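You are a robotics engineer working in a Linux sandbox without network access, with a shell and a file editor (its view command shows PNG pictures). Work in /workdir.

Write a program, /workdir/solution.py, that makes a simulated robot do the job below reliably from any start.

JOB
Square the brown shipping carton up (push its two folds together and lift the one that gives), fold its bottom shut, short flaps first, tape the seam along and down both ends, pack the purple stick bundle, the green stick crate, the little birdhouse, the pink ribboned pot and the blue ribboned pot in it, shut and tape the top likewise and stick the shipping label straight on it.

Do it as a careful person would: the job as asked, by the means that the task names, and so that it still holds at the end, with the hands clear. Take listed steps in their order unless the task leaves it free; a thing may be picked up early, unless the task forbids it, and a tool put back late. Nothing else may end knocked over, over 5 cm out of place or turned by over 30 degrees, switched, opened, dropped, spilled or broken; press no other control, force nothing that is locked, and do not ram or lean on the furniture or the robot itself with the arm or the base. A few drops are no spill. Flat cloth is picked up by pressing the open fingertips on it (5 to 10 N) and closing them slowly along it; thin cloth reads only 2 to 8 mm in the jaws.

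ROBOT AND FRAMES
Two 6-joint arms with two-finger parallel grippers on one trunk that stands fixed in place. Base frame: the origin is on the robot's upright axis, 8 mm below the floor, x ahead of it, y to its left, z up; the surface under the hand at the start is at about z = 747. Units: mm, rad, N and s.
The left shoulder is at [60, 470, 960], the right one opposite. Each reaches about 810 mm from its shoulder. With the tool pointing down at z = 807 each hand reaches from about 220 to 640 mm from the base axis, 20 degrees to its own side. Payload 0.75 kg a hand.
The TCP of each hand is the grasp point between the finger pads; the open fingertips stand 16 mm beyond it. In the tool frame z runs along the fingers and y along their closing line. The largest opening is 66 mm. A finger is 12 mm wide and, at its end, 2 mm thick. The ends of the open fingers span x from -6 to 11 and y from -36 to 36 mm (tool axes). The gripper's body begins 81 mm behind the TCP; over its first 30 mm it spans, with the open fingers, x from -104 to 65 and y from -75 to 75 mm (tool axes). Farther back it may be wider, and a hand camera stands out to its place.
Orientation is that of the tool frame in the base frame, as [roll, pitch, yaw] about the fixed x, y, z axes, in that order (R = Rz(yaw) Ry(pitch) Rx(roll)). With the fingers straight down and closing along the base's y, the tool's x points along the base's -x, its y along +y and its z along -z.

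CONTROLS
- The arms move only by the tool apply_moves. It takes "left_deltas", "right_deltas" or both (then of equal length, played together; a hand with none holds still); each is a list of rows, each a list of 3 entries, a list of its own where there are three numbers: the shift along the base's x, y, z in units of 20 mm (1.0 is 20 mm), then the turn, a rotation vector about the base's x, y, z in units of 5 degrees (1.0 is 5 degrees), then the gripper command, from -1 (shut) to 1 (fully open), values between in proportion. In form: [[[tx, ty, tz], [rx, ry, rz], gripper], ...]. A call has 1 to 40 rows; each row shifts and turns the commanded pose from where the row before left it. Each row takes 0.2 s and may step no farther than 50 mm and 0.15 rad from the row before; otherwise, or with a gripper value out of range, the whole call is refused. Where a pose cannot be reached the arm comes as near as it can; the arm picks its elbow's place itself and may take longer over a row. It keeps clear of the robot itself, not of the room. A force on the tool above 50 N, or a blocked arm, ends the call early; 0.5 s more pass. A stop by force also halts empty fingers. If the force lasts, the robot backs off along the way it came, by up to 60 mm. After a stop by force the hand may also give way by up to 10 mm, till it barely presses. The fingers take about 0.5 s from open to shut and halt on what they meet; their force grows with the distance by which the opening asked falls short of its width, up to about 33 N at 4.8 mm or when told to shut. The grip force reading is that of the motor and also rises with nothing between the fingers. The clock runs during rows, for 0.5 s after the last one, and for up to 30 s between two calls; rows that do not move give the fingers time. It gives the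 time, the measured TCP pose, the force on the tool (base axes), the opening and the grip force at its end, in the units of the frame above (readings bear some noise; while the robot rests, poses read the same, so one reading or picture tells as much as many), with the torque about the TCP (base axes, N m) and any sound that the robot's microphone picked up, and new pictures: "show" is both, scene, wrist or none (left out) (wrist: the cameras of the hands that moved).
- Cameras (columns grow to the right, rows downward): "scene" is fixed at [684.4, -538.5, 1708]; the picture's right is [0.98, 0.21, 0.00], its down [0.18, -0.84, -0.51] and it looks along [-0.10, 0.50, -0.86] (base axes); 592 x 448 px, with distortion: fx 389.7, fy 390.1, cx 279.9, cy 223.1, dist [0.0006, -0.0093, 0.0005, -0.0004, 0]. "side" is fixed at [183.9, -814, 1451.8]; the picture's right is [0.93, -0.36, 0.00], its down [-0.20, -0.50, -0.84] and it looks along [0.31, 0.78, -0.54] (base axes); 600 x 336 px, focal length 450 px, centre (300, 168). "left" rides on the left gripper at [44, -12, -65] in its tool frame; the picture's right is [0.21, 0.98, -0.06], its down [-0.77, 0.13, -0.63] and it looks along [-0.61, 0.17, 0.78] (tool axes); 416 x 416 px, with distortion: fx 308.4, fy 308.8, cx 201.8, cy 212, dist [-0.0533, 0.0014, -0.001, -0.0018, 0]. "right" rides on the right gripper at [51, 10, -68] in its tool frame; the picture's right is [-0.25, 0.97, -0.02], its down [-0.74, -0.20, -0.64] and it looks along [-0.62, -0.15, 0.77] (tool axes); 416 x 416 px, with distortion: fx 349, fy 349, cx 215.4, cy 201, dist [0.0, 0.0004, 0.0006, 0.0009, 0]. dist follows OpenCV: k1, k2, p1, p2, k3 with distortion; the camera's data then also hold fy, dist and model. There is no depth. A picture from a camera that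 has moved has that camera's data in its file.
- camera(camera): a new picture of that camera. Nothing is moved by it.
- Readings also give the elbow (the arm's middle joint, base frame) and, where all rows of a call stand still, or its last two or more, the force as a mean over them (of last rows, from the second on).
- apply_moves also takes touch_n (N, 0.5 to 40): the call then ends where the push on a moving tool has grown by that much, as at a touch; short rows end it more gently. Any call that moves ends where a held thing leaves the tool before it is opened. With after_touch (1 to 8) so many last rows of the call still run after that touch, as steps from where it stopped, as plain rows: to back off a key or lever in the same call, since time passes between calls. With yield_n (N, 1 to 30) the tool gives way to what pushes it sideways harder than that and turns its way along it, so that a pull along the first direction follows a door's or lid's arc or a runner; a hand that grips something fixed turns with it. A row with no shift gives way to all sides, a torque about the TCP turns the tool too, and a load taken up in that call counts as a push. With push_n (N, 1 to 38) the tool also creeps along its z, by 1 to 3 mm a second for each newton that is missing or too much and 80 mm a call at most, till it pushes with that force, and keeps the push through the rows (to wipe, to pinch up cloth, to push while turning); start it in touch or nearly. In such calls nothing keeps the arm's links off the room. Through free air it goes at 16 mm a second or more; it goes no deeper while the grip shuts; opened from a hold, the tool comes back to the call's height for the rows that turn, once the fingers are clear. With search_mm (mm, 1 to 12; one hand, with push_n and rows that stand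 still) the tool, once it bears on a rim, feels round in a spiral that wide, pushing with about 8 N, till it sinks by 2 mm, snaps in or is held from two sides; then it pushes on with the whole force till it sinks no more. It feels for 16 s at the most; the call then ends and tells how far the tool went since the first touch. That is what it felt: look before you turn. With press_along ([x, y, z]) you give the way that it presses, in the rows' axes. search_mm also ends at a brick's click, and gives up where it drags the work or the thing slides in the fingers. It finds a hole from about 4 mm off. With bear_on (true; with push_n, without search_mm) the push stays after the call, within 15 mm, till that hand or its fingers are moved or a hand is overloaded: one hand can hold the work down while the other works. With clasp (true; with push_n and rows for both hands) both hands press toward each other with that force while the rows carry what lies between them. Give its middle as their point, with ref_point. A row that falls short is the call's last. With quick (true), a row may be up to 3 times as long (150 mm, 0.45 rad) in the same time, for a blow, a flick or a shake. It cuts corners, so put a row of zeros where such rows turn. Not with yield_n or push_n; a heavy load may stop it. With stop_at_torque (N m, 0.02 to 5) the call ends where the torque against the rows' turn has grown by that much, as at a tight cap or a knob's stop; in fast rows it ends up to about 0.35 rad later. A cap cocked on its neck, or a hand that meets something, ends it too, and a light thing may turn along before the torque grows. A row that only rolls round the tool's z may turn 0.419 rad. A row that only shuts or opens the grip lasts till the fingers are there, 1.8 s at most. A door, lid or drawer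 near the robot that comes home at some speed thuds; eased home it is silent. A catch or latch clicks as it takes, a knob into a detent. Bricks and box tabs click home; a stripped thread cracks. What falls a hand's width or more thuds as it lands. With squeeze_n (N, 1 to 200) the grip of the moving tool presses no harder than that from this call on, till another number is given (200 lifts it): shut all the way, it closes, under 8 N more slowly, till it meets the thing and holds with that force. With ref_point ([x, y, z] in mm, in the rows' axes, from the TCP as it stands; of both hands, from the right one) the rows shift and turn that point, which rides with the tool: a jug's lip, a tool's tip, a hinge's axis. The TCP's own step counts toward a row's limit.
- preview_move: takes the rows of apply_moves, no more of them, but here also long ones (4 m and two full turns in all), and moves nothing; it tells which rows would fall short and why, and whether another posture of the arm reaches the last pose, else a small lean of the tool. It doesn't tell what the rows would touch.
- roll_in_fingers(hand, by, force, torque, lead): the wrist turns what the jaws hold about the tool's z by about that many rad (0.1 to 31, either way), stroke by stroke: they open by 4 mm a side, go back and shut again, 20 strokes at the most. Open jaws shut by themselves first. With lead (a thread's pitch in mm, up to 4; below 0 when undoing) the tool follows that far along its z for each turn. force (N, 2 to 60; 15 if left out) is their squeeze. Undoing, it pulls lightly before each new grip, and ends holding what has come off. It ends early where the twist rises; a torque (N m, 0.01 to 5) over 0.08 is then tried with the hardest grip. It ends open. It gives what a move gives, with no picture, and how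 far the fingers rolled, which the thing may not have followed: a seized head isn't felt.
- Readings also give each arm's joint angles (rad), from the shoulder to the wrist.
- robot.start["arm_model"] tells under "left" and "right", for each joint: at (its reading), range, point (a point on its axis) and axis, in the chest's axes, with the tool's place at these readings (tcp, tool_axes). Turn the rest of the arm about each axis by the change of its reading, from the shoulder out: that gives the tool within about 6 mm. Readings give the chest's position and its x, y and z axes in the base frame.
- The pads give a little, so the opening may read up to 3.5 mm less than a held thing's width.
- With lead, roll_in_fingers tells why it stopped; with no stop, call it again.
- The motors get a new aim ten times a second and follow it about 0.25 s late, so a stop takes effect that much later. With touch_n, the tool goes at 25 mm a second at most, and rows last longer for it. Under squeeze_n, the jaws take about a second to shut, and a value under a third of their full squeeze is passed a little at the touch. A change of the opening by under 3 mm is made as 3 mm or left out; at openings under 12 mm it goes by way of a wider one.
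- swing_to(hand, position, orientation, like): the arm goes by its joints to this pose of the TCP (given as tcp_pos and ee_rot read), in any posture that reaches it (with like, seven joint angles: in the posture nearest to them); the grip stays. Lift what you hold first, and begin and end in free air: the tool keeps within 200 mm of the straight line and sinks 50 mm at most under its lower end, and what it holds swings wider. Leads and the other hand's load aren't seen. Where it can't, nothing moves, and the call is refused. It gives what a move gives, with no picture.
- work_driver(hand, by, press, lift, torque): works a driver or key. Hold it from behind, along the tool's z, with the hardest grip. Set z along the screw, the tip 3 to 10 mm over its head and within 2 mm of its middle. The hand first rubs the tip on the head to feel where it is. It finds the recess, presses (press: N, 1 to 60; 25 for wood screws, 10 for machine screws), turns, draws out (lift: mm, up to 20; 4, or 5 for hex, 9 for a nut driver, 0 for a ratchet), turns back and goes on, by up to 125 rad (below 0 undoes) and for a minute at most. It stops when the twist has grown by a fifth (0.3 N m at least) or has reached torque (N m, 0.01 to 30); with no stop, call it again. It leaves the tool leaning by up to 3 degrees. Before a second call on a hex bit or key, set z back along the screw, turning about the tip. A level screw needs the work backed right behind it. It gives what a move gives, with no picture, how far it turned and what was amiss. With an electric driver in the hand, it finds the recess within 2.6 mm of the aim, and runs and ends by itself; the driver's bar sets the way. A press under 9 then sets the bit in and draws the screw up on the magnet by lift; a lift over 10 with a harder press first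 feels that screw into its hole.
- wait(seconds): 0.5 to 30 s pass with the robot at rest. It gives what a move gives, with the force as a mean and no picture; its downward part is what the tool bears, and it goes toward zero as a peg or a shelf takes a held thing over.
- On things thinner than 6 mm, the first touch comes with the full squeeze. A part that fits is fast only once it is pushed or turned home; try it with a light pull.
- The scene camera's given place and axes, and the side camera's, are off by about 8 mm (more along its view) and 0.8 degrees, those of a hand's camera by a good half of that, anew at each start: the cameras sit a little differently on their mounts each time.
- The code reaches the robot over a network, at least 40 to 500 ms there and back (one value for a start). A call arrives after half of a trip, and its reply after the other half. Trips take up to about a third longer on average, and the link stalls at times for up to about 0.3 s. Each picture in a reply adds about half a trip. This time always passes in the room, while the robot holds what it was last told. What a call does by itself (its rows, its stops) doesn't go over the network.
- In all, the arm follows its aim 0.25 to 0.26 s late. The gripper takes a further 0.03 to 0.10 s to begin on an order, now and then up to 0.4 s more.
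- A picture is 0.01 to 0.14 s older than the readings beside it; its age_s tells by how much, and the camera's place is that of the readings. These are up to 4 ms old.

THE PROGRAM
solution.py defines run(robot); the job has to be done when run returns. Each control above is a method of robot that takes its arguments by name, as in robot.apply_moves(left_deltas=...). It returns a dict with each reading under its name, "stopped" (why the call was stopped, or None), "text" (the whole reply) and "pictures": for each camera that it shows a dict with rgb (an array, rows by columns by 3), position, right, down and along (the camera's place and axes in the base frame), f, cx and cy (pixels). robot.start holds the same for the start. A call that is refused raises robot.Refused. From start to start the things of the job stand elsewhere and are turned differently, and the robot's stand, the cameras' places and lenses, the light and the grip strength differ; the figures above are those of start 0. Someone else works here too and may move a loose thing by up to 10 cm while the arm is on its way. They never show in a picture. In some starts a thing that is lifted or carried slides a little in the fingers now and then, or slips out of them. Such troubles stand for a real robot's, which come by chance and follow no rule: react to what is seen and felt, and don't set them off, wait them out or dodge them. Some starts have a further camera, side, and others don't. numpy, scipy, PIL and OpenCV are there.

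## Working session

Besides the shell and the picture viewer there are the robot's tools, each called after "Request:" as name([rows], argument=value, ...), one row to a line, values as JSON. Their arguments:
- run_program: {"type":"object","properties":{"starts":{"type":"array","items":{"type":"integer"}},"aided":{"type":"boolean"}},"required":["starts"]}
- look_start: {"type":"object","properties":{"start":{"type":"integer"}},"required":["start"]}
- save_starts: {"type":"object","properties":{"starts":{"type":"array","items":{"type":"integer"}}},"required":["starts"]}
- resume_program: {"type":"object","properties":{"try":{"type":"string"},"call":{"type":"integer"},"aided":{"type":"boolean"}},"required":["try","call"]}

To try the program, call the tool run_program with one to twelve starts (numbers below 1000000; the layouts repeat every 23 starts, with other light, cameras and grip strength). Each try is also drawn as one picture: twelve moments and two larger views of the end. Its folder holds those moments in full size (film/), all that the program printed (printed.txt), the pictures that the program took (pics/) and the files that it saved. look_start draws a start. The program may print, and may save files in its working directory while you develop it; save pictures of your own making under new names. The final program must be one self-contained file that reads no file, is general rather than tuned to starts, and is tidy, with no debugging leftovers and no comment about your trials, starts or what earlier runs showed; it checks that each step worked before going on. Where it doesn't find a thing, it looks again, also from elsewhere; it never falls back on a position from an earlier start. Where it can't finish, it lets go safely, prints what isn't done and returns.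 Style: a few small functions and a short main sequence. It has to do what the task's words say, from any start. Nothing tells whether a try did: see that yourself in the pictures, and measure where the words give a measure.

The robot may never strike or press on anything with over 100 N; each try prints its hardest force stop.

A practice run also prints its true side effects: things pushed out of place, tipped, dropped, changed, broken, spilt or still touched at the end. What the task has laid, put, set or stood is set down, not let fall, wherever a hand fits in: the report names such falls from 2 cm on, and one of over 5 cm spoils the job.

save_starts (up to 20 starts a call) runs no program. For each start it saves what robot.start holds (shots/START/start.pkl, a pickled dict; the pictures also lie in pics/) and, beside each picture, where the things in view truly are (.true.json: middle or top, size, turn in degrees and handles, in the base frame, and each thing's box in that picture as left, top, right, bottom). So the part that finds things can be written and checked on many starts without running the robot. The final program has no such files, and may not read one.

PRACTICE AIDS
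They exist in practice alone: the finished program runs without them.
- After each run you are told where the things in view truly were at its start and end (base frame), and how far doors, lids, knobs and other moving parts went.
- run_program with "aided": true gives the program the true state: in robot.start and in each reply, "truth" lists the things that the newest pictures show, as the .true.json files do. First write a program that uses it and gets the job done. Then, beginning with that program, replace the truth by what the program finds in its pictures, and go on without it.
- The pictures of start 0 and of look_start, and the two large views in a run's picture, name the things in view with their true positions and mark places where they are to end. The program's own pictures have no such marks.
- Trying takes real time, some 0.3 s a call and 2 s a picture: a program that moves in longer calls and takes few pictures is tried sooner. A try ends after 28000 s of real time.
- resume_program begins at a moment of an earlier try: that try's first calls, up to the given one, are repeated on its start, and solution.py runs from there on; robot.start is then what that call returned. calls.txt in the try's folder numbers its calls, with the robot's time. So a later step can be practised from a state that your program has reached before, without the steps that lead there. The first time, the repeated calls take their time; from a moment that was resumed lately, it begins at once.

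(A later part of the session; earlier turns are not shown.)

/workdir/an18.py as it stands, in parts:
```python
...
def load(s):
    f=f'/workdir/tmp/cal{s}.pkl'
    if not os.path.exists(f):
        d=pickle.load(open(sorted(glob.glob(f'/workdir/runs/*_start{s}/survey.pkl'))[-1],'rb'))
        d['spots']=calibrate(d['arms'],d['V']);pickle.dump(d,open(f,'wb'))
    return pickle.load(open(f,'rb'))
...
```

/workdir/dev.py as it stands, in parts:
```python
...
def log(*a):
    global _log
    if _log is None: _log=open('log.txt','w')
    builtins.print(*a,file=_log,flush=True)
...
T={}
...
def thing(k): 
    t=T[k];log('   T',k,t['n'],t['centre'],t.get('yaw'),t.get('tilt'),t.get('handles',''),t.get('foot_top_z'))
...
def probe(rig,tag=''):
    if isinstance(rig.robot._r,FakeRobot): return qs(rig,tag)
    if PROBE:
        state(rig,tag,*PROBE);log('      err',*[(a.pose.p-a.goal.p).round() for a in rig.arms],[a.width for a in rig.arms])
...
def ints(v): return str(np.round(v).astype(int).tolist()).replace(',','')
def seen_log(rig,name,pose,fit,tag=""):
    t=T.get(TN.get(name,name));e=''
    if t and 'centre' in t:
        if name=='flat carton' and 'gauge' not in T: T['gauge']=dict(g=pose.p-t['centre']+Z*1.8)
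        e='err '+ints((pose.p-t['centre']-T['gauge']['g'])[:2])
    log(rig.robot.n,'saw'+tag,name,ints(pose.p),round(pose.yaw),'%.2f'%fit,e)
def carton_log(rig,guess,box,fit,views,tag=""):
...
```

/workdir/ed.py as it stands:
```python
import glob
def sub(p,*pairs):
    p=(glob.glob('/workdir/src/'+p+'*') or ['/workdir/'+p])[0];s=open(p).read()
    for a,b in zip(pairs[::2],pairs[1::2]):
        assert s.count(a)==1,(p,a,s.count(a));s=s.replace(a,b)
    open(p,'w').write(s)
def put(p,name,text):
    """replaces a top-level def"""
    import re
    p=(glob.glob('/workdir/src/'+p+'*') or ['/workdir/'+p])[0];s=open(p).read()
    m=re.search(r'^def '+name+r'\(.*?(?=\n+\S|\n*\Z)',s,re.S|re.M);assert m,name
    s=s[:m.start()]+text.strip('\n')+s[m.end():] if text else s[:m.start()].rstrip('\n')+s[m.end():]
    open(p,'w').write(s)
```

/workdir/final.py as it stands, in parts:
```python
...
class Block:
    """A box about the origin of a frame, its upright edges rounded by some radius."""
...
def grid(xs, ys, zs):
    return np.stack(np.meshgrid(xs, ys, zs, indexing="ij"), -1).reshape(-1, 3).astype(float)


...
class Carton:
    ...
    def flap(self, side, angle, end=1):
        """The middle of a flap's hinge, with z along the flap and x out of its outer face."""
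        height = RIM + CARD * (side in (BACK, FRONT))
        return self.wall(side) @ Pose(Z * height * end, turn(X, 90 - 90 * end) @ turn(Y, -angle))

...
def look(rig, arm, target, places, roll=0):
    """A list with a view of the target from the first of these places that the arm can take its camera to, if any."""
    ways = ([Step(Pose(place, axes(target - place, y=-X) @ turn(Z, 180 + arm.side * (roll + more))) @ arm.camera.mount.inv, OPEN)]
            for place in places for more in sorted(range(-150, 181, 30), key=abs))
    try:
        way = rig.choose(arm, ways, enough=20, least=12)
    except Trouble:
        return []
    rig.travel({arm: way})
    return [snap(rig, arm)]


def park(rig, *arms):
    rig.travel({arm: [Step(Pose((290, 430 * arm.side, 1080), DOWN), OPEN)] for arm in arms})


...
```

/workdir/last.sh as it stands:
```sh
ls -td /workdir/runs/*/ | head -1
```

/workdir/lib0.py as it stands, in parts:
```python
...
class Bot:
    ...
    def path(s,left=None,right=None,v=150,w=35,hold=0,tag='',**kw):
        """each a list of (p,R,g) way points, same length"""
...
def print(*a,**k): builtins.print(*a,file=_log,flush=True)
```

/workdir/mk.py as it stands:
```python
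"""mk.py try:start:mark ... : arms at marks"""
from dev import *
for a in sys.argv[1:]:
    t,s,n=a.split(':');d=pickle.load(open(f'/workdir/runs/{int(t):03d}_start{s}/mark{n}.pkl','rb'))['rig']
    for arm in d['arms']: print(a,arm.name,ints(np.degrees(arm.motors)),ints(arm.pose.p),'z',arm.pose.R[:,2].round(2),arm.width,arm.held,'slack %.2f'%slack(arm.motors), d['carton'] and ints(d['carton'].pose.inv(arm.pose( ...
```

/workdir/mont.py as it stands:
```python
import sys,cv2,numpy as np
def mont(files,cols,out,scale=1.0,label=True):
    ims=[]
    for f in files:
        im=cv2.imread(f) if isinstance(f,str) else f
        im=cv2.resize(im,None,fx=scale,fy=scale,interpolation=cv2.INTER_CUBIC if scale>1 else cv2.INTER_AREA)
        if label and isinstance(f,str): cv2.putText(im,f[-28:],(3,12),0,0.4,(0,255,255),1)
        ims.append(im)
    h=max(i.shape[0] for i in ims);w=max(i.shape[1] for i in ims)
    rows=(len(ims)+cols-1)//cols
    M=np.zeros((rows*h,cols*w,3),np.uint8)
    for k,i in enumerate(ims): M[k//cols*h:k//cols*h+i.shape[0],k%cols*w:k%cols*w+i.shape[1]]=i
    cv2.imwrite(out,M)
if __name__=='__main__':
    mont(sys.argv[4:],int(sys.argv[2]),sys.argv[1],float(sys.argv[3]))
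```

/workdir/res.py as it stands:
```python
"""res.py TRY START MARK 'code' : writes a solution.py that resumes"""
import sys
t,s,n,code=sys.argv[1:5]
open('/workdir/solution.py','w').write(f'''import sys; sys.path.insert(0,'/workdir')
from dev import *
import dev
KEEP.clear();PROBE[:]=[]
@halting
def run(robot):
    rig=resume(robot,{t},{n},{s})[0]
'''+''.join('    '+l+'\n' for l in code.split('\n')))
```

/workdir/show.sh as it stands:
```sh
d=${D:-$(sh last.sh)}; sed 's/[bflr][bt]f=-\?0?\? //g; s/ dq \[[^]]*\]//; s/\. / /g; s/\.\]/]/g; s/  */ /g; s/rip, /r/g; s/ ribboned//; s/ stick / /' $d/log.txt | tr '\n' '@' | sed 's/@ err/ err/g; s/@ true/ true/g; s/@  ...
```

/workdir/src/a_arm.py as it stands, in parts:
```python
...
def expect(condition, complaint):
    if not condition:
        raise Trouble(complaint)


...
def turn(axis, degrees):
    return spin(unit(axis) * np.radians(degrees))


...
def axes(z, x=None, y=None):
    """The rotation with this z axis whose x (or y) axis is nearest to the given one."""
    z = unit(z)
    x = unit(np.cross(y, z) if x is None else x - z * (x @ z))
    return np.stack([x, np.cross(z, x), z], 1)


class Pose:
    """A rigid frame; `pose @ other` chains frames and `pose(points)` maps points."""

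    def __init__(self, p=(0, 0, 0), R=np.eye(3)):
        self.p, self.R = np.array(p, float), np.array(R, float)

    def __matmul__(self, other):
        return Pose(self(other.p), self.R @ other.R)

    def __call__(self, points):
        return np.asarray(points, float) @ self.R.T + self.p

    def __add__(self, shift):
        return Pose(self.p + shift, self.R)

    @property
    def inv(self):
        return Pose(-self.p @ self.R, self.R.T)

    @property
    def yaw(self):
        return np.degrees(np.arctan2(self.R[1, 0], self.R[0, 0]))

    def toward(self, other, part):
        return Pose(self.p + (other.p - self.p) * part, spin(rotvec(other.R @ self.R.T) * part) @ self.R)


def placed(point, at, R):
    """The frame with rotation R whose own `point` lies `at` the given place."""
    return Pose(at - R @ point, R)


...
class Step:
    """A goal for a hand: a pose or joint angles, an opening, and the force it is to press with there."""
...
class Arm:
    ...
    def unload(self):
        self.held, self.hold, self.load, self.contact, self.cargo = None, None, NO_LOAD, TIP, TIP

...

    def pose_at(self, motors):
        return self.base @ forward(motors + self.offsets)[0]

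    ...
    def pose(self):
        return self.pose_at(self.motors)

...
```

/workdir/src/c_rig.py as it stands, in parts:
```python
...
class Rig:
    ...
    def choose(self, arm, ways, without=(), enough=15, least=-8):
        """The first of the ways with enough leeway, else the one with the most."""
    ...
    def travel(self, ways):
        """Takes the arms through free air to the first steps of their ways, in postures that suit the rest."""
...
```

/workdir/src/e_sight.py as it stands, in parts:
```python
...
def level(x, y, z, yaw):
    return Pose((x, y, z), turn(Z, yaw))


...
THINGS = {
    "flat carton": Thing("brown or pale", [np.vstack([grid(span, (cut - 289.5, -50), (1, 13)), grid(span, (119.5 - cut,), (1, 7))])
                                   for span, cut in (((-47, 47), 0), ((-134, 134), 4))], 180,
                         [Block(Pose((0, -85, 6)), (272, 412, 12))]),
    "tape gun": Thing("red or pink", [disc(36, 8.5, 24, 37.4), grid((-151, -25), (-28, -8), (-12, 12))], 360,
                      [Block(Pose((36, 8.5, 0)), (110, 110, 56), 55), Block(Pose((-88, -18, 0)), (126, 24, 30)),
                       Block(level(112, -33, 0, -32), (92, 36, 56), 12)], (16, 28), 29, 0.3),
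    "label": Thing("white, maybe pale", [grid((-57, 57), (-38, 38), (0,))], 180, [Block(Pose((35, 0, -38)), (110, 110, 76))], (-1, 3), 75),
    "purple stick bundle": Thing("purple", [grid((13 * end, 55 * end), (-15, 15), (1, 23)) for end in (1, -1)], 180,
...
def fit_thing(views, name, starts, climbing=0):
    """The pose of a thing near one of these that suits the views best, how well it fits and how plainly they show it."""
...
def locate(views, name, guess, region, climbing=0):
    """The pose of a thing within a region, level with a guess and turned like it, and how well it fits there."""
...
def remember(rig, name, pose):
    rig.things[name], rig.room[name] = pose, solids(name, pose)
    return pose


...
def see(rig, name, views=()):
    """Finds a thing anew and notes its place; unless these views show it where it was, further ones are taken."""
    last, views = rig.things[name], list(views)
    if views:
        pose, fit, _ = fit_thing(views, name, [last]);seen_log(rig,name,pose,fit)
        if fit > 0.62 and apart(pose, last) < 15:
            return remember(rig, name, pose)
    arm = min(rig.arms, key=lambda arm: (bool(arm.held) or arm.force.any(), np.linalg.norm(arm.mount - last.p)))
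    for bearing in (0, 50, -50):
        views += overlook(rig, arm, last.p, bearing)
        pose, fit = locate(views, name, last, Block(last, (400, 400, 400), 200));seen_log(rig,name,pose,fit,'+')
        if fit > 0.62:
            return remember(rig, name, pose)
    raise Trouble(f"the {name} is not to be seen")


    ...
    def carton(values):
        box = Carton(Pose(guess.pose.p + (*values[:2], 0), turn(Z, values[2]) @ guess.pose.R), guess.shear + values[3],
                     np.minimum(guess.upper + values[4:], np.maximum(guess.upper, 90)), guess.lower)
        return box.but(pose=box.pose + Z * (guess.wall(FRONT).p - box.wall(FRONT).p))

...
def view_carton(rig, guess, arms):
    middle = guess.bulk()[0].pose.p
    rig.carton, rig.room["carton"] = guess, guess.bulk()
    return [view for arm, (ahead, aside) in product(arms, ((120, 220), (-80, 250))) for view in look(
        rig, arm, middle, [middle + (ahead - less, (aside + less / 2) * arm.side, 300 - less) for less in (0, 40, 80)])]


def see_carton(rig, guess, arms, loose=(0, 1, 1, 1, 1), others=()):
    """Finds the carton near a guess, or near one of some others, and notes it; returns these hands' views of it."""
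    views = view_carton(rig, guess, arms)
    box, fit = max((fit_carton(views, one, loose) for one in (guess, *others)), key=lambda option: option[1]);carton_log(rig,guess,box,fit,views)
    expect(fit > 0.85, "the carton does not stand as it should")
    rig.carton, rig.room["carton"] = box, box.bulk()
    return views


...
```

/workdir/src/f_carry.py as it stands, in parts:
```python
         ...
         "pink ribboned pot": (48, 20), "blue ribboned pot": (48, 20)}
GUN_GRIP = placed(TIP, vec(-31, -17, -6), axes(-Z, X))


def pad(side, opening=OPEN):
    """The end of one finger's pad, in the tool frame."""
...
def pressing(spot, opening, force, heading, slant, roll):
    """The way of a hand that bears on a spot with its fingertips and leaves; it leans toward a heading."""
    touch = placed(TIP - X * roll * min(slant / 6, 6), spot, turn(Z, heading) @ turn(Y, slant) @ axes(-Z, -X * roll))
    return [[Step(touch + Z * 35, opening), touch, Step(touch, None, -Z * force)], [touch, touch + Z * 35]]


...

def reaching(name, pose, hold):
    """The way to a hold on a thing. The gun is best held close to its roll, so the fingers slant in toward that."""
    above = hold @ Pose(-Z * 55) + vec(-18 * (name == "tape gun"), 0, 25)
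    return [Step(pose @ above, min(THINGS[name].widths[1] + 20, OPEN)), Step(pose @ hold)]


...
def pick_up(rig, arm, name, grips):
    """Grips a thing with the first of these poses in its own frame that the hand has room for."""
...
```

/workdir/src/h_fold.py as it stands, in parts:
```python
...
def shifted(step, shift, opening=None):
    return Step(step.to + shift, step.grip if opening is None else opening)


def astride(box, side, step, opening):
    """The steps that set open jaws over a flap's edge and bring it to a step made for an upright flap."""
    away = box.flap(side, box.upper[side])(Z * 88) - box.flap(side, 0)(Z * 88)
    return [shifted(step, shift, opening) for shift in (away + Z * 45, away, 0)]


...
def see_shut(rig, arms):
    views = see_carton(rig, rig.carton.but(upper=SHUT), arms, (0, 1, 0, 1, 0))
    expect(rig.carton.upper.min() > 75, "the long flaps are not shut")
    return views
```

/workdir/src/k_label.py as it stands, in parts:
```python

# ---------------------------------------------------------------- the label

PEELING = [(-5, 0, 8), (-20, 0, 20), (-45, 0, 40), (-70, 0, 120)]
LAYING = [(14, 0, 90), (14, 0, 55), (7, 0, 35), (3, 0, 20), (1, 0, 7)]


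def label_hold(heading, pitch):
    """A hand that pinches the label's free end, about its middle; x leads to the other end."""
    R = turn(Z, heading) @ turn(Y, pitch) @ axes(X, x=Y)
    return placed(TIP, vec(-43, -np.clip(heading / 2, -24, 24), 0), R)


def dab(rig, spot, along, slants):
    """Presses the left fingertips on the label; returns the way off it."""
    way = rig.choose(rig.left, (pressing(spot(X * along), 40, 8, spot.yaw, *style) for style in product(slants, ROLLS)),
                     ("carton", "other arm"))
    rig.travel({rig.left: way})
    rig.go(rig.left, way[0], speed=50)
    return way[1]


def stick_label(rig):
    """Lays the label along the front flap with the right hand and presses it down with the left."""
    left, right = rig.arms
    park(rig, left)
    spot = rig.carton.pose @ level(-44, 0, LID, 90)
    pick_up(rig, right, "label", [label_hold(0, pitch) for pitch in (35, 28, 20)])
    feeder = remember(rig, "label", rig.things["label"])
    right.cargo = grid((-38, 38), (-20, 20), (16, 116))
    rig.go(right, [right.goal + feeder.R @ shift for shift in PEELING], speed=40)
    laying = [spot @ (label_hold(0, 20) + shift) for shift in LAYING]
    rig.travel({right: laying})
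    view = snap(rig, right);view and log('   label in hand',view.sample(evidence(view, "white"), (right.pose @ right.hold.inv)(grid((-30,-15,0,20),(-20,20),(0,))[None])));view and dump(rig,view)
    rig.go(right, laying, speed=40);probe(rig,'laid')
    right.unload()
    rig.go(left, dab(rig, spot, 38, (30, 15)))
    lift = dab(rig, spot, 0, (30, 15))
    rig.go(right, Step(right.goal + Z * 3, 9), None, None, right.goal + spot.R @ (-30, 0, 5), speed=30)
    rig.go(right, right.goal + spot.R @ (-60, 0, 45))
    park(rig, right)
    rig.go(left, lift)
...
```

View /workdir/tmp/m2.png

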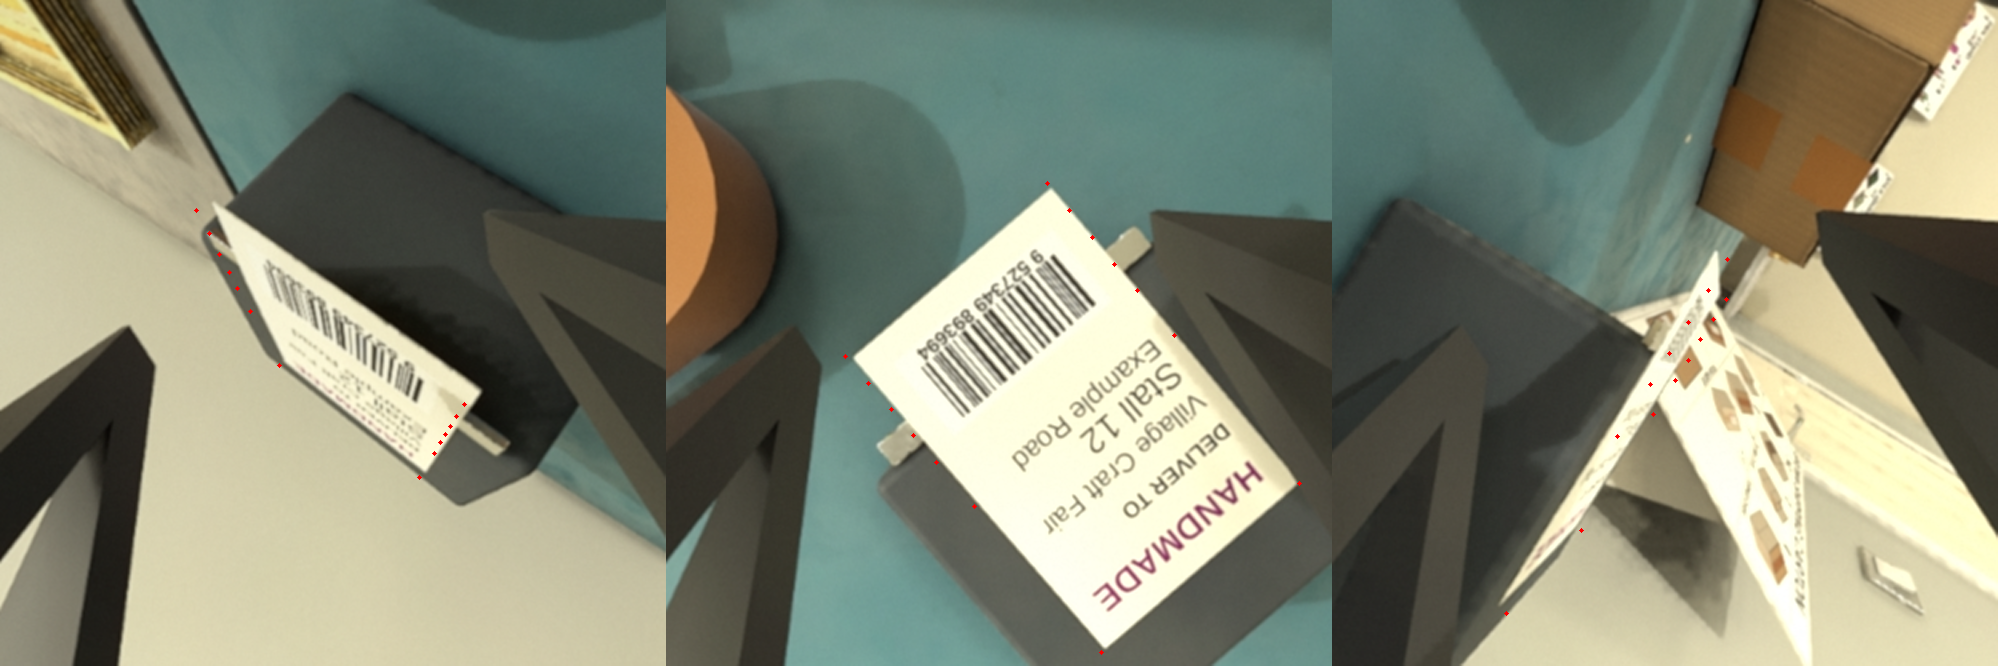

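```bash
cd /workdir && python3 - <<'E'
from dev import *
fs=sorted(glob.glob('runs/103_start41/dump*.pkl'));v,L=pickle.load(open(fs[1],'rb'))
for px in [(1050,189),(853,358),(1104,648),(1299,485),(1133,228),(877,441),(1152,252),(878,485)]:
    u=(vec(px[0]-666,px[1])/1.6-.5);d=v.unproject@vec(*u,1);print(L.inv(v.pose.p+d*(L.p[2]-v.pose.p[2])/d[2]))
E
python3 - <<'E'
from ed import *
put('f_','reaching','''def reaching(name, pose, hold):
    """The way of a hand to its hold on a thing."""
    before = hold + LEAD_INS.get(name, Z * 25 - hold.R[:, 2] * 55)
    return [Step(pose @ before, np.clip(THINGS[name].widths[1] + 20, 30, OPEN)), Step(pose @ hold)]''')
sub('f_','''GUN_GRIP = placed(TIP, vec(-31, -17, -6), axes(-Z, X))
''','''GUN_GRIP = placed(TIP, vec(-31, -17, -6), axes(-Z, X))
# The fingers slant in toward the gun's roll, and come level to the label's free end.
LEAD_INS = {"tape gun": vec(-18, 0, 80), "label": vec(-45, 0, 2)}
''')
sub('e_','[grid((-57, 57), (-38, 38), (0,))], 180, [Block(Pose((35, 0, -38)), (110, 110, 76))], (-1, 3), 75),','[grid((-55, 55), (-37.5, 37.5), (0,))], 180,\n                   [Block(Pose((10, 0, -38)), (130, 110, 76))], (-1, 3), 75),')
sub('d_','''@ arm.camera.mount.inv, OPEN)]''','''@ arm.camera.mount.inv, arm.idle_grip)]''','DOWN), OPEN)] for arm','DOWN), arm.idle_grip)] for arm')
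sub('a_','''    def pose_at(self, motors):''','''    @property
    def idle_grip(self):
        return 0 if self.held else OPEN

    def pose_at(self, motors):''')
open('/workdir/src/k_label.py','w').write('''

# ---------------------------------------------------------------- the label

PEELING = [(-5, 0, 8), (-20, 0, 20), (-45, 0, 40), (-70, 0, 120)]
LAYING = [(14, 0, 90), (14, 0, 55), (7, 0, 35), (3, 0, 20), (1, 0, 7)]


def label_hold(pitch):
    """A hand that pinches the label's free end, about its middle; x leads to the other end."""
    return placed(TIP, -X * 39, turn(Y, pitch) @ axes(X, x=Y))


def dab(rig, spot, along, slants):
    """Presses the left fingertips on the label; returns the way off it."""
    way = rig.choose(rig.left, (pressing(spot(X * along), 40, 8, spot.yaw, *style) for style in product(slants, ROLLS)),
                     ("carton", "other arm"))
    rig.travel({rig.left: way})
    rig.go(rig.left, way[0], speed=50)
    return way[1]


def peel_label(rig):
    right = rig.right
    pick_up(rig, right, "label", [label_hold(pitch) for pitch in (20, 28, 35)])
    feeder = remember(rig, "label", rig.things["label"])
    right.cargo = grid((-38, 38), (-20, 20), (16, 116))
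    rig.go(right, [right.goal + feeder.R @ shift for shift in PEELING], speed=40);log('   peeled',right.width)


def lay_label(rig, spot):
    """Lays the label on a spot with the right hand and presses it down with the left."""
    left, right = rig.arms
    laying = [spot @ (label_hold(20) + shift) for shift in LAYING]
    rig.travel({right: laying})
    rig.go(right, laying, speed=40);probe(rig,'laid')
    right.unload()
    rig.go(left, dab(rig, spot, 38, (30, 15)))
    lift = dab(rig, spot, 3, (30, 15))
    rig.go(right, Step(right.goal + Z * 3, 9), None, None, right.goal + spot.R @ (-34, 0, 5), speed=30)
    rig.go(right, right.goal + spot.R @ (-60, 0, 45))
    park(rig, right)
    rig.go(left, lift)
    rig.go(left, dab(rig, spot, -38, (45, 55, 30)))


def stick_label(rig):
    """Sticks the label along the front flap and makes sure that it lies straight there."""
    spot = rig.carton.pose @ level(-44, 0, LID, 90)
    park(rig, rig.left)
    peel_label(rig)
    lay_label(rig, spot)
    park(rig, rig.left)
    label, fit = locate(see_shut(rig, rig.arms), "label", spot, Block(spot, (160, 120, 50)));seen_log(rig,'label',label,fit);log('   on lid',ints((spot.inv@label).p),(rig.carton.pose.inv@label).yaw)
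    expect(fit > 0.6, "the label is not on the carton")
    expect(abs((rig.carton.pose.inv @ label).yaw - 90) < 10, "the label is not straight")
''')
E
python3 res.py 94 41 894 "PROBE[:]=['scene'];MOST[0]=0;remember(rig,'label',rig.things['label'])
job(rig,8)"; cat tmp/o1 tmp/o2 | cut -c1-330
```

```text
[-55.4  37.6   0. ]
[-55.3 -36.5   0. ]
[ 56.4 -36.6   0. ]
[57.2 37.7  0. ]
[-31.5  48.7   0. ]
[-32.8 -47.    0. ]
[-22.7  48.5   0. ]
[-23.  -55.1   0. ]
1 flat to [465 40 752] -6; aside tape gun right [402 -386] to [402 -386] -21; back [-17 -36] 10; stowage 5.5 l0[0 36 -75] l-30[-36 -36 -135] l42[36 -60 120] l-42[-48 36 180] l-15[48 36 0]; <pack 22>; back [-9 26] -10
4 flat to [450 20 735] -12; aside tape gun right [426 -380] to [426 -388] -21; aside purple bundle left [441 185] to [373 220] 21; aside little birdhouse left [545 167] to [581 184] 0; back [9 -9] -21; stowage 7.5 l-15[-12 0 -150] l-30[24 -48 -60] l15[12 84 -90] l-42[-36 -72 -135] l-15[-48 48 180]; <pack 17>; back [0 26] -10
5 flat to [430 100 733] 0; aside purple bundle left [633 139] to [553 304] -10; aside pink pot left [445 263] to [445 331] 0; <make_room 13>; back [9 -56] 0; stowage 5.5 l-15[-12 12 -135] l-42[36 -24 -45] l15[0 84 -75] l-52[-24 -72 -105] l15[-48 48 15]; <pack 19>; back [0 0] 0
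6 flat to [430 -40 735] 0; aside tape gun right [389 -519] to [389 -519] -10; aside purple bundle left [379 44] to [379 188] -34; aside green crate left [488 112] to [524 129] 0; aside little birdhouse left [604 24] to [613 92] -10; aside blue pot right [612 -209] to [629 -192] 0; <make_room 9>; back [0 0] -10; stowage 5.0 l-52[
7 flat to [430 80 731] -6; aside purple bundle left [339 265] to [339 283] 10; back [36 -46] 0; stowage 5.5 l-30[24 -12 -60] l-30[-36 -36 -135] l-15[-12 84 105] l15[48 48 180] l-42[0 -84 -90]; <pack 18>; back [0 0] 0
8 flat to [465 20 744] -12; aside pink pot left [513 183] to [593 250] 0; aside green crate left [577 157] to [670 283] 48; aside blue pot left [291 123] to [264 159] 10; <make_room 10>; back [0 -9] 0; stowage 5.5 l0[0 36 -75] l-42[-36 -60 -135] l-15[-48 36 -165] l-42[24 -84 -75] l-15[48 36 -15]; <pack 17>; back [0 0] 0
9 flat to [430 -40 737] 0; aside purple bundle right [648 -132] to [630 -376] 34; aside green crate left [444 120] to [444 188] 0; aside pink pot left [344 117] to [298 163] 0; <make_room 16>; back [0 0] 0; stowage 6.5 r0[12 24 -150] l-30[24 -48 -60] l-42[-36 -72 -135] l15[12 84 -90] l15[-48 48 0]; <pack 16>; back [0 0] 0
10 flat to [465 40 747] -12; back [0 -36] 0; stowage 5.0 l-30[-24 -48 -135] l-15[-12 60 135] l42[24 -84 105] l-42[-48 0 -165] l15[48 24 165]; <pack 15>; back [0 0] 0
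11 flat to [465 120 740] 0; aside tape gun right [435 -253] to [435 -333] 0; back [109 46] 10; stowage 7.0 l-15[-12 0 -150] l-30[24 -48 -60] l15[12 84 -90] l15[-48 48 0] l-42[-36 -72 -135]; <pack 16>; back [17 -17] 0
0 flat to [465 80 753] -12; back [17 -56] -21; stowage 6.0 l-15[-12 0 -150] l-30[24 -48 -60] l15[12 84 -90] l15[-48 48 0] l-52[-36 -72 -120]; <pack 15>; back [0 0] 0
16 flat to [430 40 743] -12; aside tape gun right [424 -357] to [424 -357] -21; aside blue pot left [603 120] to [630 103] 0; back [26 -26] -21; stowage 5.5 l0[0 36 -75] l-42[-36 -60 -135] l15[-48 36 15] l15[48 36 165] l-42[24 -84 -75]; <pack 20>; back [0 -26] 10
20 flat to [450 120 750] 0; aside tape gun right [426 -252] to [426 -308] -34; back [126 26] 21; stowage 5.5 l0[0 36 -75] l-30[-36 -48 -135] l42[36 -72 120] l-30[-48 36 180] l-15[48 48 -15]; <pack 19>; back [17 -26] 10
21 flat to [450 20 744] -6; aside purple bundle left [361 181] to [361 227] 10; aside green crate left [459 140] to [433 266] -10; back [0 -17] 0; stowage 5.5 l0[0 36 -75] l-42[-36 -60 -135] l-15[48 48 15] l-42[36 -60 -60] l-30[-48 24 180]; <pack 17>; back [0 0] 0
22 flat to [430 60 745] -12; aside tape gun right [421 -336] to [421 -336] -21; aside pink pot left [437 222] to [437 302] 0; back [36 -46] -21; stowage 5.5 l0[0 36 -75] l-30[-36 -48 -135] l-42[24 -84 -75] l15[48 48 180] l-30[-48 24 180]; <pack 16>; back [0 17] -10
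19 flat to [430 60 740] -12; aside little birdhouse right [619 -38] to [628 -147] 10; back [26 -36] -10; stowage 6.5 l0[0 36 -60] l-30[-24 -48 -135] r-42[36 -72 -45] l15[48 48 180] l-30[-48 24 -165]; <pack 17>; back [0 0] 0
17 flat to [450 80 736] -12; aside tape gun right [422 -336] to [422 -336] -10; aside pink pot left [733 268] to [724 285] 0; back [26 -46] -21; stowage 7.5 l-15[-12 0 -150] l-30[24 -48 -60] l15[12 84 -90] l-42[-36 -72 -135] l-15[-48 48 180]; <pack 16>; back [0 0] -10
15 flat to [430 120 746] 0; aside tape gun right [454 -237] to [489 -272] -10; back [94 26] 65; stowage 5.5 l0[0 36 -75] l-42[-36 -60 -135] l-15[-48 36 -165] l-42[24 -84 -75] l-15[48 36 -15]; <pack 17>; back [0 -9] 0
2 flat to [430 80 735] 0; aside tape gun right [436 -189] to [530 -333] -21; <make_room 8>; back [109 -17] -21; stowage 6.0 l0[0 48 -120] l-30[24 -36 -60] l42[-36 -60 60] l15[48 36 180] l-30[-48 60 165]; <pack 17>; back [68 -36] -34
```

Request:
resume_program(try="103_start41", call=894, aided=true)

```text
start 41: the program ran to its end; ended at 2030 s after 52 calls; force stops 0; side effects: none; picture: runs/104_start41/film.png
truly, at the start (base frame, mm): purple stick bundle middle [492.0, 294.0, 747.0], turned 3.0 degrees; brown shipping carton inside top [412.0, 100.0, 824.0], turned -116.0 degrees; green stick crate middle [344.0, 274.0, 751.0], turned 174.0 degrees; little birdhouse middle [615.0, 180.0, 766.0], turned -106.0 degrees; pink ribboned pot middle [515.0, 364.0, 766.0], turned 72.0 degrees; blue ribboned pot middle [405.0, 358.0, 766.0], turned 121.0 degrees; shipping label middle [586.0, -337.0, 810.0], turned -110.0 degrees; brown shipping carton back wall middle [379.0, -72.0, 747.0], turned to 178.0 degrees (shut 90.0, open 0.0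); brown shipping carton back bottom flap middle [294.0, -32.0, 747.0], turned to 0.0 degrees (shut 90.0, open 0.0); brown shipping carton back top flap middle [463.0, -113.0, 747.0], turned to 0.0 degrees (shut 90.0, open 0.0); brown shipping carton front bottom flap middle [368.0, 121.0, 737.0], turned to 0.0 degrees (shut 90.0, open 0.0); brown shipping carton left wall middle [468.0, 112.0, 744.0], turned to 2.0 degrees (shut 90.0, open 0.0); brown shipping carton left bottom flap middle [386.0, 151.0, 744.0], turned to 0.0 degrees (shut 90.0, open 0.0); brown shipping carton front top flap middle [537.0, 40.0, 737.0], turned to 0.0 degrees (shut 90.0, open 0.0); brown shipping carton left top flap middle [549.0, 74.0, 744.0], turned to 0.0 degrees (shut 90.0, open 0.0); red tape gun middle [366.0, -332.0, 764.0], turned -50.0 degrees
truly, at the end (base frame, mm): brown shipping carton middle [464.0, 29.0, 788.0], turned -51.0 degrees; shipping label middle [361.0, -48.0, 840.0], turned 39.0 degrees; brown shipping carton left top flap middle [348.0, 34.0, 834.0], turned to 89.9 degrees (shut 90.0, open 0.0); brown shipping carton back top flap middle [364.0, -56.0, 838.0], turned to 90.2 degrees (shut 90.0, open 0.0); brown shipping carton right top flap middle [446.0, -89.0, 834.0], turned to 89.9 degrees (shut 90.0, open 0.0); brown shipping carton left wall middle [320.0, 67.0, 788.0], turned to 88.9 degrees (shut 90.0, open 0.0); brown shipping carton front top flap middle [430.0, 1.0, 838.0], turned to 90.1 degrees (shut 90.0, open 0.0); brown shipping carton back wall middle [331.0, -83.0, 787.0], turned to 91.1 degrees (shut 90.0, open 0.0); brown shipping carton right wall middle [474.0, -122.0, 788.0], turned to 88.9 degrees (shut 90.0, open 0.0); red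 tape gun middle [374.0, -340.0, 764.0], turned -50.0 degrees; label feeder middle [610.0, -346.0, 773.0], turned -110.0 degrees; teal satin reel middle [291.0, -557.0, 743.0], turned -96.0 degrees
truly, parts that move: brown shipping carton back wall turns from 90 (shut) to 0 (open) degrees: 178 at the start, 91 to 178 on the way, 91.1 at the end; brown shipping carton back bottom flap turns from 90 (shut) to 0 (open) degrees: 0 at the start, 0 to 0 on the way, 0 at the end; brown shipping carton back top flap turns from 90 (shut) to 0 (open) degrees: 0 at the start, 0 to 90.2 on the way, 90.2 at the end; brown shipping carton front bottom flap turns from 90 (shut) to 0 (open) degrees: 0 at the start, 0 to 0 on the way, 0 at the end; brown shipping carton left wall turns from 90 (shut) to 0 (open) degrees: 2 at the start, 2 to 89 on the way, 88.9 at the end; brown shipping carton left bottom flap turns from 90 (shut) to 0 (open) degrees: 0 at the start, 0 to 0 on the way, 0 at the end; brown shipping carton front top flap turns from 90 (shut) to 0 (open) degrees: 0 at the start, 0 to 90.3 on the way, 90.1 at the end; brown shipping carton left top flap turns from 90 (shut) to 0 (open) degrees: 0 at the start, 0 to 90 on the way, 89.9 at the end
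```

```bash
cd /workdir && sh show.sh | cut -c1-150; ls runs/104_start41/*.jpg; python3 mont.py tmp/m.png 1 0.9 runs/104_start41/box*.jpg; for s in 37 39; do echo "--$s"; sed -n '/mark.* 6 /,$p' runs/094_start$s/log.txt | grep -v "^  ~" | cut -c1-150 | head -14; done; ls runs/094_start37/*.jpg | tail -7
```

```text
902 saw label [579 -331 814] -19 0.98 err [-5 6]
908 grip label right 0.2
 peeled 0.2
## 914 laid [463, 29, 787] -50.0 90 lsr=7? btf=90 ftf=90 ltf=90 rtf=90? bw=91 err [-1 -1 1] [ 1 -1 1] [66.0, 0.2]
945 box [396 -27 791] moved [0 0] -1 shear 0 [90 90 90 90] 0.83 4 true lsr=7 btf=90 ltf=90 ftf=90 rtf=90 bw=91 walls off [0 1 0] [1 0 -1] [2 -1 -1] [1
TROUBLE the carton does not stand as it should ['stick_label54', 'see_shut141', 'see_carton227', 'expect23']
== mark 946 trouble
HALT Halt() [16, 9, 121, 59, 137]
runs/104_start41/box0945.jpg
--37
== mark 781 6 packing it 353s clock 1616
791 near 0.87
813 box [372 -19 788] moved [0 0] -0 shear 0 [-6 -36 -8 -36] 0.96 4
     true bbf=90 lbf=90 fbf=90 rbf=90 lsr=7 btf=-9 ltf=-37 ftf=-7 rtf=-37 bw=91 walls off [0 0 -1] [0 0 -1] [1 0 -1] [1 1 -1]
821 near 0.93
   pinch 0.0 0.0
TROUBLE the fingers missed a short flap ['seal10', 'fold_shut125', 'tuck_in114', 'expect23']
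== mark 823 trouble
853 box [371 -19 788] moved [0 0] -0 shear 0 [-6 -36 -8 -36] 0.96 4
     true bbf=90 lbf=90 fbf=90 rbf=90 lsr=7 btf=-9 ltf=-37 ftf=-7 rtf=-37 bw=91 walls off [0 -1 -1] [0 0 -1] [1 0 -1] [0 0 -1]
862 near 0.94
   pinch 0.0 0.0
TROUBLE the fingers missed a short flap ['seal10', 'fold_shut125', 'tuck_in114', 'expect23']
== mark 864 trouble
--39
== mark 855 6 packing it 402s clock 1862
862 near 0.87
887 box [384 -20 795] moved [4 2] -1 shear 0 [-3 -37 -13 -39] 0.96 4
     true bbf=90 lbf=90 fbf=90 rbf=90 lsr=7 btf=-13 ltf=-38 ftf=-4 rtf=-39 bw=92 walls off [1 -2 0] [-1 0 -1] [-1 -1 -1] [1 -1 -1]
893 near 0.93
   pinch 3.0 0.0
TROUBLE the fingers missed a short flap ['seal10', 'fold_shut125', 'tuck_in114', 'expect23']
== mark 895 trouble
925 box [398 -53 795] moved [14 -33] -1 shear 0 [-3 -29 -13 -38] 0.95 4
     true bbf=90 lbf=90 fbf=90 rbf=90 lsr=7 btf=-13 ltf=-28 ftf=-4 rtf=-39 bw=92 walls off [1 -2 0] [0 2 -1] [0 -1 -1] [1 1 -1]
933 near 0.90
   pinch 2.7 0.0
TROUBLE the fingers missed a short flap ['seal10', 'fold_shut125', 'tuck_in114', 'expect23']
== mark 935 trouble
runs/094_start37/box0821.jpg
runs/094_start37/box0853.jpg
runs/094_start37/box0862.jpg
runs/094_start37/box0890.jpg
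runs/094_start37/box0897.jpg
runs/094_start37/box0927.jpg
runs/094_start37/box0936.jpg
```

View /workdir/tmp/m.png

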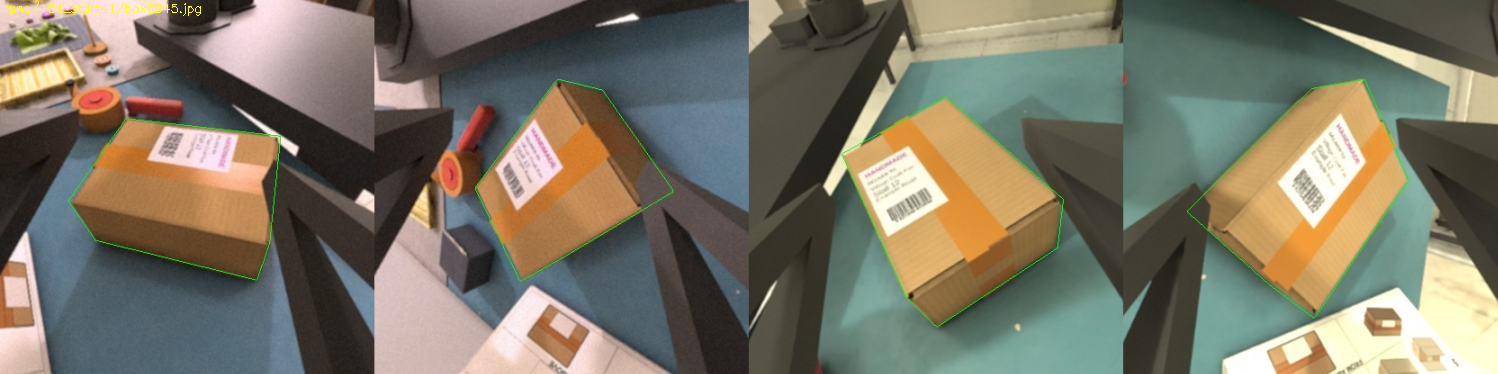

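```bash
cd /workdir && python3 - <<'E'
from ed import *
sub('k_','locate(see_shut(rig, rig.arms), "label"','locate(view_carton(rig, rig.carton, rig.arms), "label"')
sub('e_','expect(fit > 0.85, "the carton does not stand','expect(fit > (0.85 if box.upper.min() < 75 else 0.75), "the carton does not stand',
'(-55, 55), (-37.5, 37.5)','(-56, 56), (-37, 37)','fit_thing(views, name, [last]);','fit_thing(views, name, [last], 2 * (name == "label"));')
sub('h_','''    away = box.flap(side, box.upper[side])(Z * 88) - box.flap(side, 0)(Z * 88)
    return [shifted(step, shift, opening) for shift in (away + Z * 45, away, 0)]''','''    away = box.flap(side, box.upper[side])(Z * 80) - box.flap(side, 0)(Z * 80)
    return [shifted(step, shift, opening) for shift in (away + Z * 45, away * (1, 1, 1.6), away * (0.5, 0.5, 1.3), 0)]''')
sub('dev.py',"-T['gauge']['g'])[:2])\n    log(rig.robot.n,'saw'","-T['gauge']['g'])[:2+(name=='label')])\n    log(rig.robot.n,'saw'")
E
python3 res.py 94 37 781 "MOST[0]=0;remember(rig,'label',rig.things['label'])
job(rig,7)"
```

```text
(no output)
```

Request:
resume_program(try="094_start37", call=781, aided=true)

```text
start 37: the program ran to its end; ended at 2143 s after 229 calls; force stops 0; side effects: none; picture: runs/105_start37/film.png
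truly, at the start (base frame, mm): brown shipping carton middle [386.0, 37.0, 732.0], turned -91.0 degrees; purple stick bundle middle [316.0, 257.0, 742.0], turned -125.0 degrees; brown shipping carton inside top [341.0, 38.0, 819.0], turned -91.0 degrees; green stick crate middle [396.0, 263.0, 746.0], turned -105.0 degrees; little birdhouse middle [528.0, 343.0, 761.0], turned 27.0 degrees; pink ribboned pot middle [372.0, 377.0, 761.0], turned 89.0 degrees; blue ribboned pot middle [613.0, 141.0, 761.0], turned -29.0 degrees; shipping label middle [611.0, -391.0, 806.0], turned -98.0 degrees; brown shipping carton back wall middle [382.0, -132.0, 742.0], turned to 178.0 degrees (shut 90.0, open 0.0); brown shipping carton back bottom flap middle [288.0, -130.0, 742.0], turned to 0.0 degrees (shut 90.0, open 0.0); brown shipping carton front bottom flap middle [292.0, 40.0, 732.0], turned to 0.0 degrees (shut 90.0, open 0.0); brown shipping carton left wall middle [387.0, 72.0, 739.0], turned to 2.0 degrees (shut 90.0, open 0.0); brown shipping carton back top flap middle [475.0, -135.0, 742.0], turned to 0.0 degrees (shut 90.0, open 0.0); brown shipping carton left bottom flap middle [297.0, 75.0, 739.0], turned to 0.0 degrees (shut 90.0, open 0.0); brown shipping carton front top flap middle [479.0, 35.0, 732.0], turned to 0.0 degrees (shut 90.0, open 0.0); brown shipping carton left top flap middle [476.0, 70.0, 739.0], turned to 0.0 degrees (shut 90.0, open 0.0)
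truly, at the end (base frame, mm): brown shipping carton middle [442.0, 11.0, 783.0], turned -46.0 degrees; purple stick bundle middle [410.0, -63.0, 749.0], turned 164.0 degrees; brown shipping carton inside top [379.0, -50.0, 738.0], turned -46.0 degrees; green stick crate middle [355.0, 12.0, 754.0], turned 89.0 degrees; little birdhouse middle [391.0, -121.0, 769.0], turned -107.0 degrees; pink ribboned pot middle [315.0, -55.0, 768.0], turned -62.0 degrees; blue ribboned pot middle [410.0, -15.0, 764.0], turned 25.0 degrees; shipping label middle [348.0, -78.0, 835.0], turned 43.0 degrees; red tape gun middle [388.0, -355.0, 759.0], turned -5.0 degrees; teal satin reel middle [299.0, -553.0, 738.0], turned -82.0 degrees; orange satin reel middle [349.0, -615.0, 738.0], turned -96.0 degrees; brown shipping carton back top flap middle [349.0, -81.0, 833.0], turned to 90.2 degrees (shut 90.0, open 0.0); brown shipping carton back wall middle [318.0, -111.0, 783.0], turned to 90.3 degrees (shut 90.0, open 0.0); ribbon post middle [333.0, -719.0, 784.0], turned -96.0 degrees
truly, parts that move: brown shipping carton back wall turns from 90 (shut) to 0 (open) degrees: 178 at the start, 90.3 to 178 on the way, 90.3 at the end; brown shipping carton back bottom flap turns from 90 (shut) to 0 (open) degrees: 0 at the start, -3.6 to 90.3 on the way, 90 at the end; brown shipping carton front bottom flap turns from 90 (shut) to 0 (open) degrees: 0 at the start, 0 to 90.3 on the way, 90 at the end; brown shipping carton left wall turns from 90 (shut) to 0 (open) degrees: 2 at the start, 2 to 89.7 on the way, 89.7 at the end; brown shipping carton back top flap turns from 90 (shut) to 0 (open) degrees: 0 at the start, -80.3 to 90.3 on the way, 90.2 at the end; brown shipping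 carton left bottom flap turns from 90 (shut) to 0 (open) degrees: 0 at the start, -1.6 to 95 on the way, 89.7 at the end; brown shipping carton front top flap turns from 90 (shut) to 0 (open) degrees: 0 at the start, -79.9 to 90.3 on the way, 90.1 at the end; brown shipping carton left top flap turns from 90 (shut) to 0 (open) degrees: 0 at the start, -76.9 to 92 on the way, 89.9 at the end
```

```bash
cd /workdir && sh show.sh | cut -c1-170; echo; sed -n '/mark.* 5 /,$p' runs/094_start42/log.txt | grep -v "^  ~\|true" | cut -c1-170 | head -44
```

```text
791 near 0.88
814 box [376 -18 788] moved [4 1] -0 shear 0 [-5 -36 -9 -36] 0.96 4 true lsr=7 btf=-9 ltf=-37 ftf=-6 rtf=-37 bw=91 walls off [1 -1 -1] [0 0 -1] [0 0 -1] [1 0 -1]
823 near 0.92
 pinch 2.4 2.4
834 box [376 -48 788] moved [-2 0] -1 shear 0 [-6 55 -8 95] 0.97 2 true lsr=7 btf=-9 ltf=47 ftf=-6 rtf=93 bw=91 walls off [1 -1 -1] [1 -1 -1] [0 -2 -1] [1 0 -1]
!! STOP call 839 stopped in row 21 (left hand): the held thing left the tool; the commanded pose is now the measured one
871 box [376 -48 788] moved [-1 -1] 1 shear 0 [90 90 90 90] 0.98 2 true lsr=7 btf=90 ltf=90 ftf=90 rtf=90 bw=90 walls off [0 0 -1] [0 -1 -1] [-1 -1 -1]
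876 saw tape gun [388 -404 765] -16 0.95 err [1 0]
882 grip tape gun right 21.6
 gun True centre [-2 -3 -5] dip 0 swing 0 ~ rip ~ rip
 roller [-5 -130 -7] ~ rip ~ rrip
 roller [-9 -44 11] ~ rrip
 roller [-6 19 11] ~ rip ~ rrip ~ rrip
 roller [-6 156 7] ~ rip
 roller [-4 133 -16] ~ rip
 end [0 131 -34] ~ snap
 gun True centre [0 -1 -6] dip -1 swing -4
back [0 0] -10
934 saw tape gun [386 -355 765] -5 0.93 err [2 -1]
948 box [377 -49 788] moved [1 0] -0 shear 0 [90 90 90 90] 0.97 4 true lsr=7 btf=90 ltf=90 ftf=90 rtf=90 bw=90 walls off [1 0 -1] [1 -1 -1] [1 -1 -1] [1 0 -1]
tints [75 81 75 48 43 39 31]
== mark 948 7 shutting and taping its top 421s clock 1996
954 saw label [603 -387 808] -8 1.00 err [-3 2 -4]
960 grip label right 0.0
 peeled 0.0
1004 saw label [344 -77 840] 133 0.92 err [1 -1 0]
 on lid [2 -1 0] 88.94055161731461
== mark 1004 8 sticking the label on 125s clock 2130
== mark 1010 9 putting the gun back 9s clock 2143

== mark 492 5 turning it over 107s clock 1028
498 near 0.89
518 box [375 -21 791] moved [2 -1] -1 shear 0 [-1 -37 1 -38] 0.97 4
525 near 0.93
552 box [373 -22 791] moved [-2 -1] -1 shear 0 [-42 -37 -40 -38] 0.98 4
556 saw+ purple stick bundle [285 304 739] -73 0.88 err [0 -2]
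560 saw+ green stick crate [371 312 739] 39 0.95 err [1 -3]
564 saw+ little birdhouse [611 -150 739] 73 0.94 err [-1 -2]
567 saw+ pink ribboned pot [601 193 739] 0 0.97 err [3 -5]
571 saw+ blue ribboned pot [536 289 739] 0 0.96 err [2 -6]
stowage 8.5 l-15[-12 -36 -120] l-15[-24 60 135] r-30[36 -60 -30] l-15[48 36 15] l-15[-48 0 -165]
581 saw purple stick bundle [288 306 739] -72 0.71 err [3 0]
590 grip purple stick bundle left 29.0
   stowed True [-3 4 12] tilt 3
624 box [374 -23 791] moved [1 -1] -0 shear 0 [-41 -36 -40 -37] 0.97 4
630 saw green stick crate [379 314 739] 35 0.91 err [4 -2]
634 grip green stick crate left 46.8
   stowed True [-1 4 17] tilt 0
671 box [374 -23 791] moved [0 0] -0 shear 0 [-42 -36 -40 -37] 0.97 4
679 saw little birdhouse [611 -154 739] 73 0.95 err [-1 -6]
687 grip little birdhouse right 44.8
   stowed True [1 -3 32] tilt 0
720 box [374 -23 791] moved [0 0] 0 shear 0 [-42 -37 -40 -37] 0.97 4
729 saw pink ribboned pot [600 193 739] 0 0.94 err [2 -5]
736 grip pink ribboned pot left 49.5
   stowed True [4 2 31] tilt 8
772 box [374 -23 791] moved [0 0] 0 shear 0 [-42 -37 -40 -37] 0.96 4
782 saw blue ribboned pot [536 289 739] 0 0.94 err [2 -6]
!! STOP call 793 stopped in row 2 (left hand): the force on the tool passed its limit at 64 N (the readings are from after the 
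TROUBLE stopped in row 2 (left hand): the force on the tool passed its limit at 64 N (the readings are from after the stop); the commanded pose is now the measured one ['
== mark 794 trouble
816 box [374 -23 791] moved [-1 0] -0 shear 0 [-42 -37 -40 -37] 0.96 4
823 saw+ blue ribboned pot [567 248 739] 0 0.20 err [-8 -5]
826 saw+ blue ribboned pot [574 247 739] 0 0.17 err [-1 -6]
830 saw+ blue ribboned pot [570 243 739] 1 0.18 err [-6 -10]
TROUBLE the blue ribboned pot is not to be seen ['pack84', 'see184']
== mark 831 trouble
854 box [374 -24 791] moved [0 -1] -0 shear 0 [-42 -37 -39 -37] 0.96 4
859 saw+ blue ribboned pot [569 244 739] 0 0.19 err [-6 -8]
862 saw+ blue ribboned pot [575 246 739] 0 0.17 err [-1 -7]
868 saw+ blue ribboned pot [569 244 739] 0 0.19 err [-6 -9]
TROUBLE the blue ribboned pot is not to be seen ['pack84', 'see184']
== mark 869 trouble
895 box [374 -23 791] moved [0 1] -0 shear 0 [-42 -37 -40 -37] 0.96 4
```

```bash
cd /workdir && sed -n 779,795p runs/094_start42/calls.txt | cut -c1-100; ls runs/094_start42/film; python3 mk.py 94:42:794; ls runs/094_start42/pics/*scene.png | head -3; python3 - <<'E'
import glob,os
fs=sorted(glob.glob('/workdir/runs/094_start42/pics/*.png'),key=lambda f:int(os.path.basename(f).split('_')[0]))
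k=[i for i,f in enumerate(fs) if 'scene' in f and '/000' not in f][0]
os.system('cd /workdir; python3 mont.py tmp/m.png 3 1.2 '+' '.join([fs[k-8],fs[k-6],fs[k-1],fs[k]]))
E
```

```text
779 1551.2 s apply_moves
780 1552.0 s apply_moves
781 1552.7 s apply_moves
782 1552.8 s camera
783 1555.0 s apply_moves
784 1555.8 s apply_moves
785 1556.6 s apply_moves
786 1557.3 s apply_moves
787 1558.2 s apply_moves
788 1560.2 s apply_moves
789 1560.9 s apply_moves
790 1561.7 s apply_moves
791 1562.5 s apply_moves
792 1563.2 s apply_moves
793 1564.3 s apply_moves
794 1564.3 s camera
795 1565.3 s apply_moves
00_0s.png
01_56s.png
02_98s.png
03_171s.png
04_289s.png
05_437s.png
06_675s.png
07_877s.png
08_1083s.png
09_1349s.png
10_1564s.png
11_1787s.png
94:42:794 left [-24 36 92 12 39 -32] [534 283 795] z [ 0.3 -0.  -1. ] 26.0 None slack 0.56 [297 181 -64]
94:42:794 right [10 -23 109 1 93 9] [291 -429 1080] z [ 0. -0. -1.] 65.8 None slack 0.53 [-277 -307 221]
runs/094_start42/pics/000_scene.png
runs/094_start42/pics/853_scene.png
runs/094_start42/pics/890_scene.png
```

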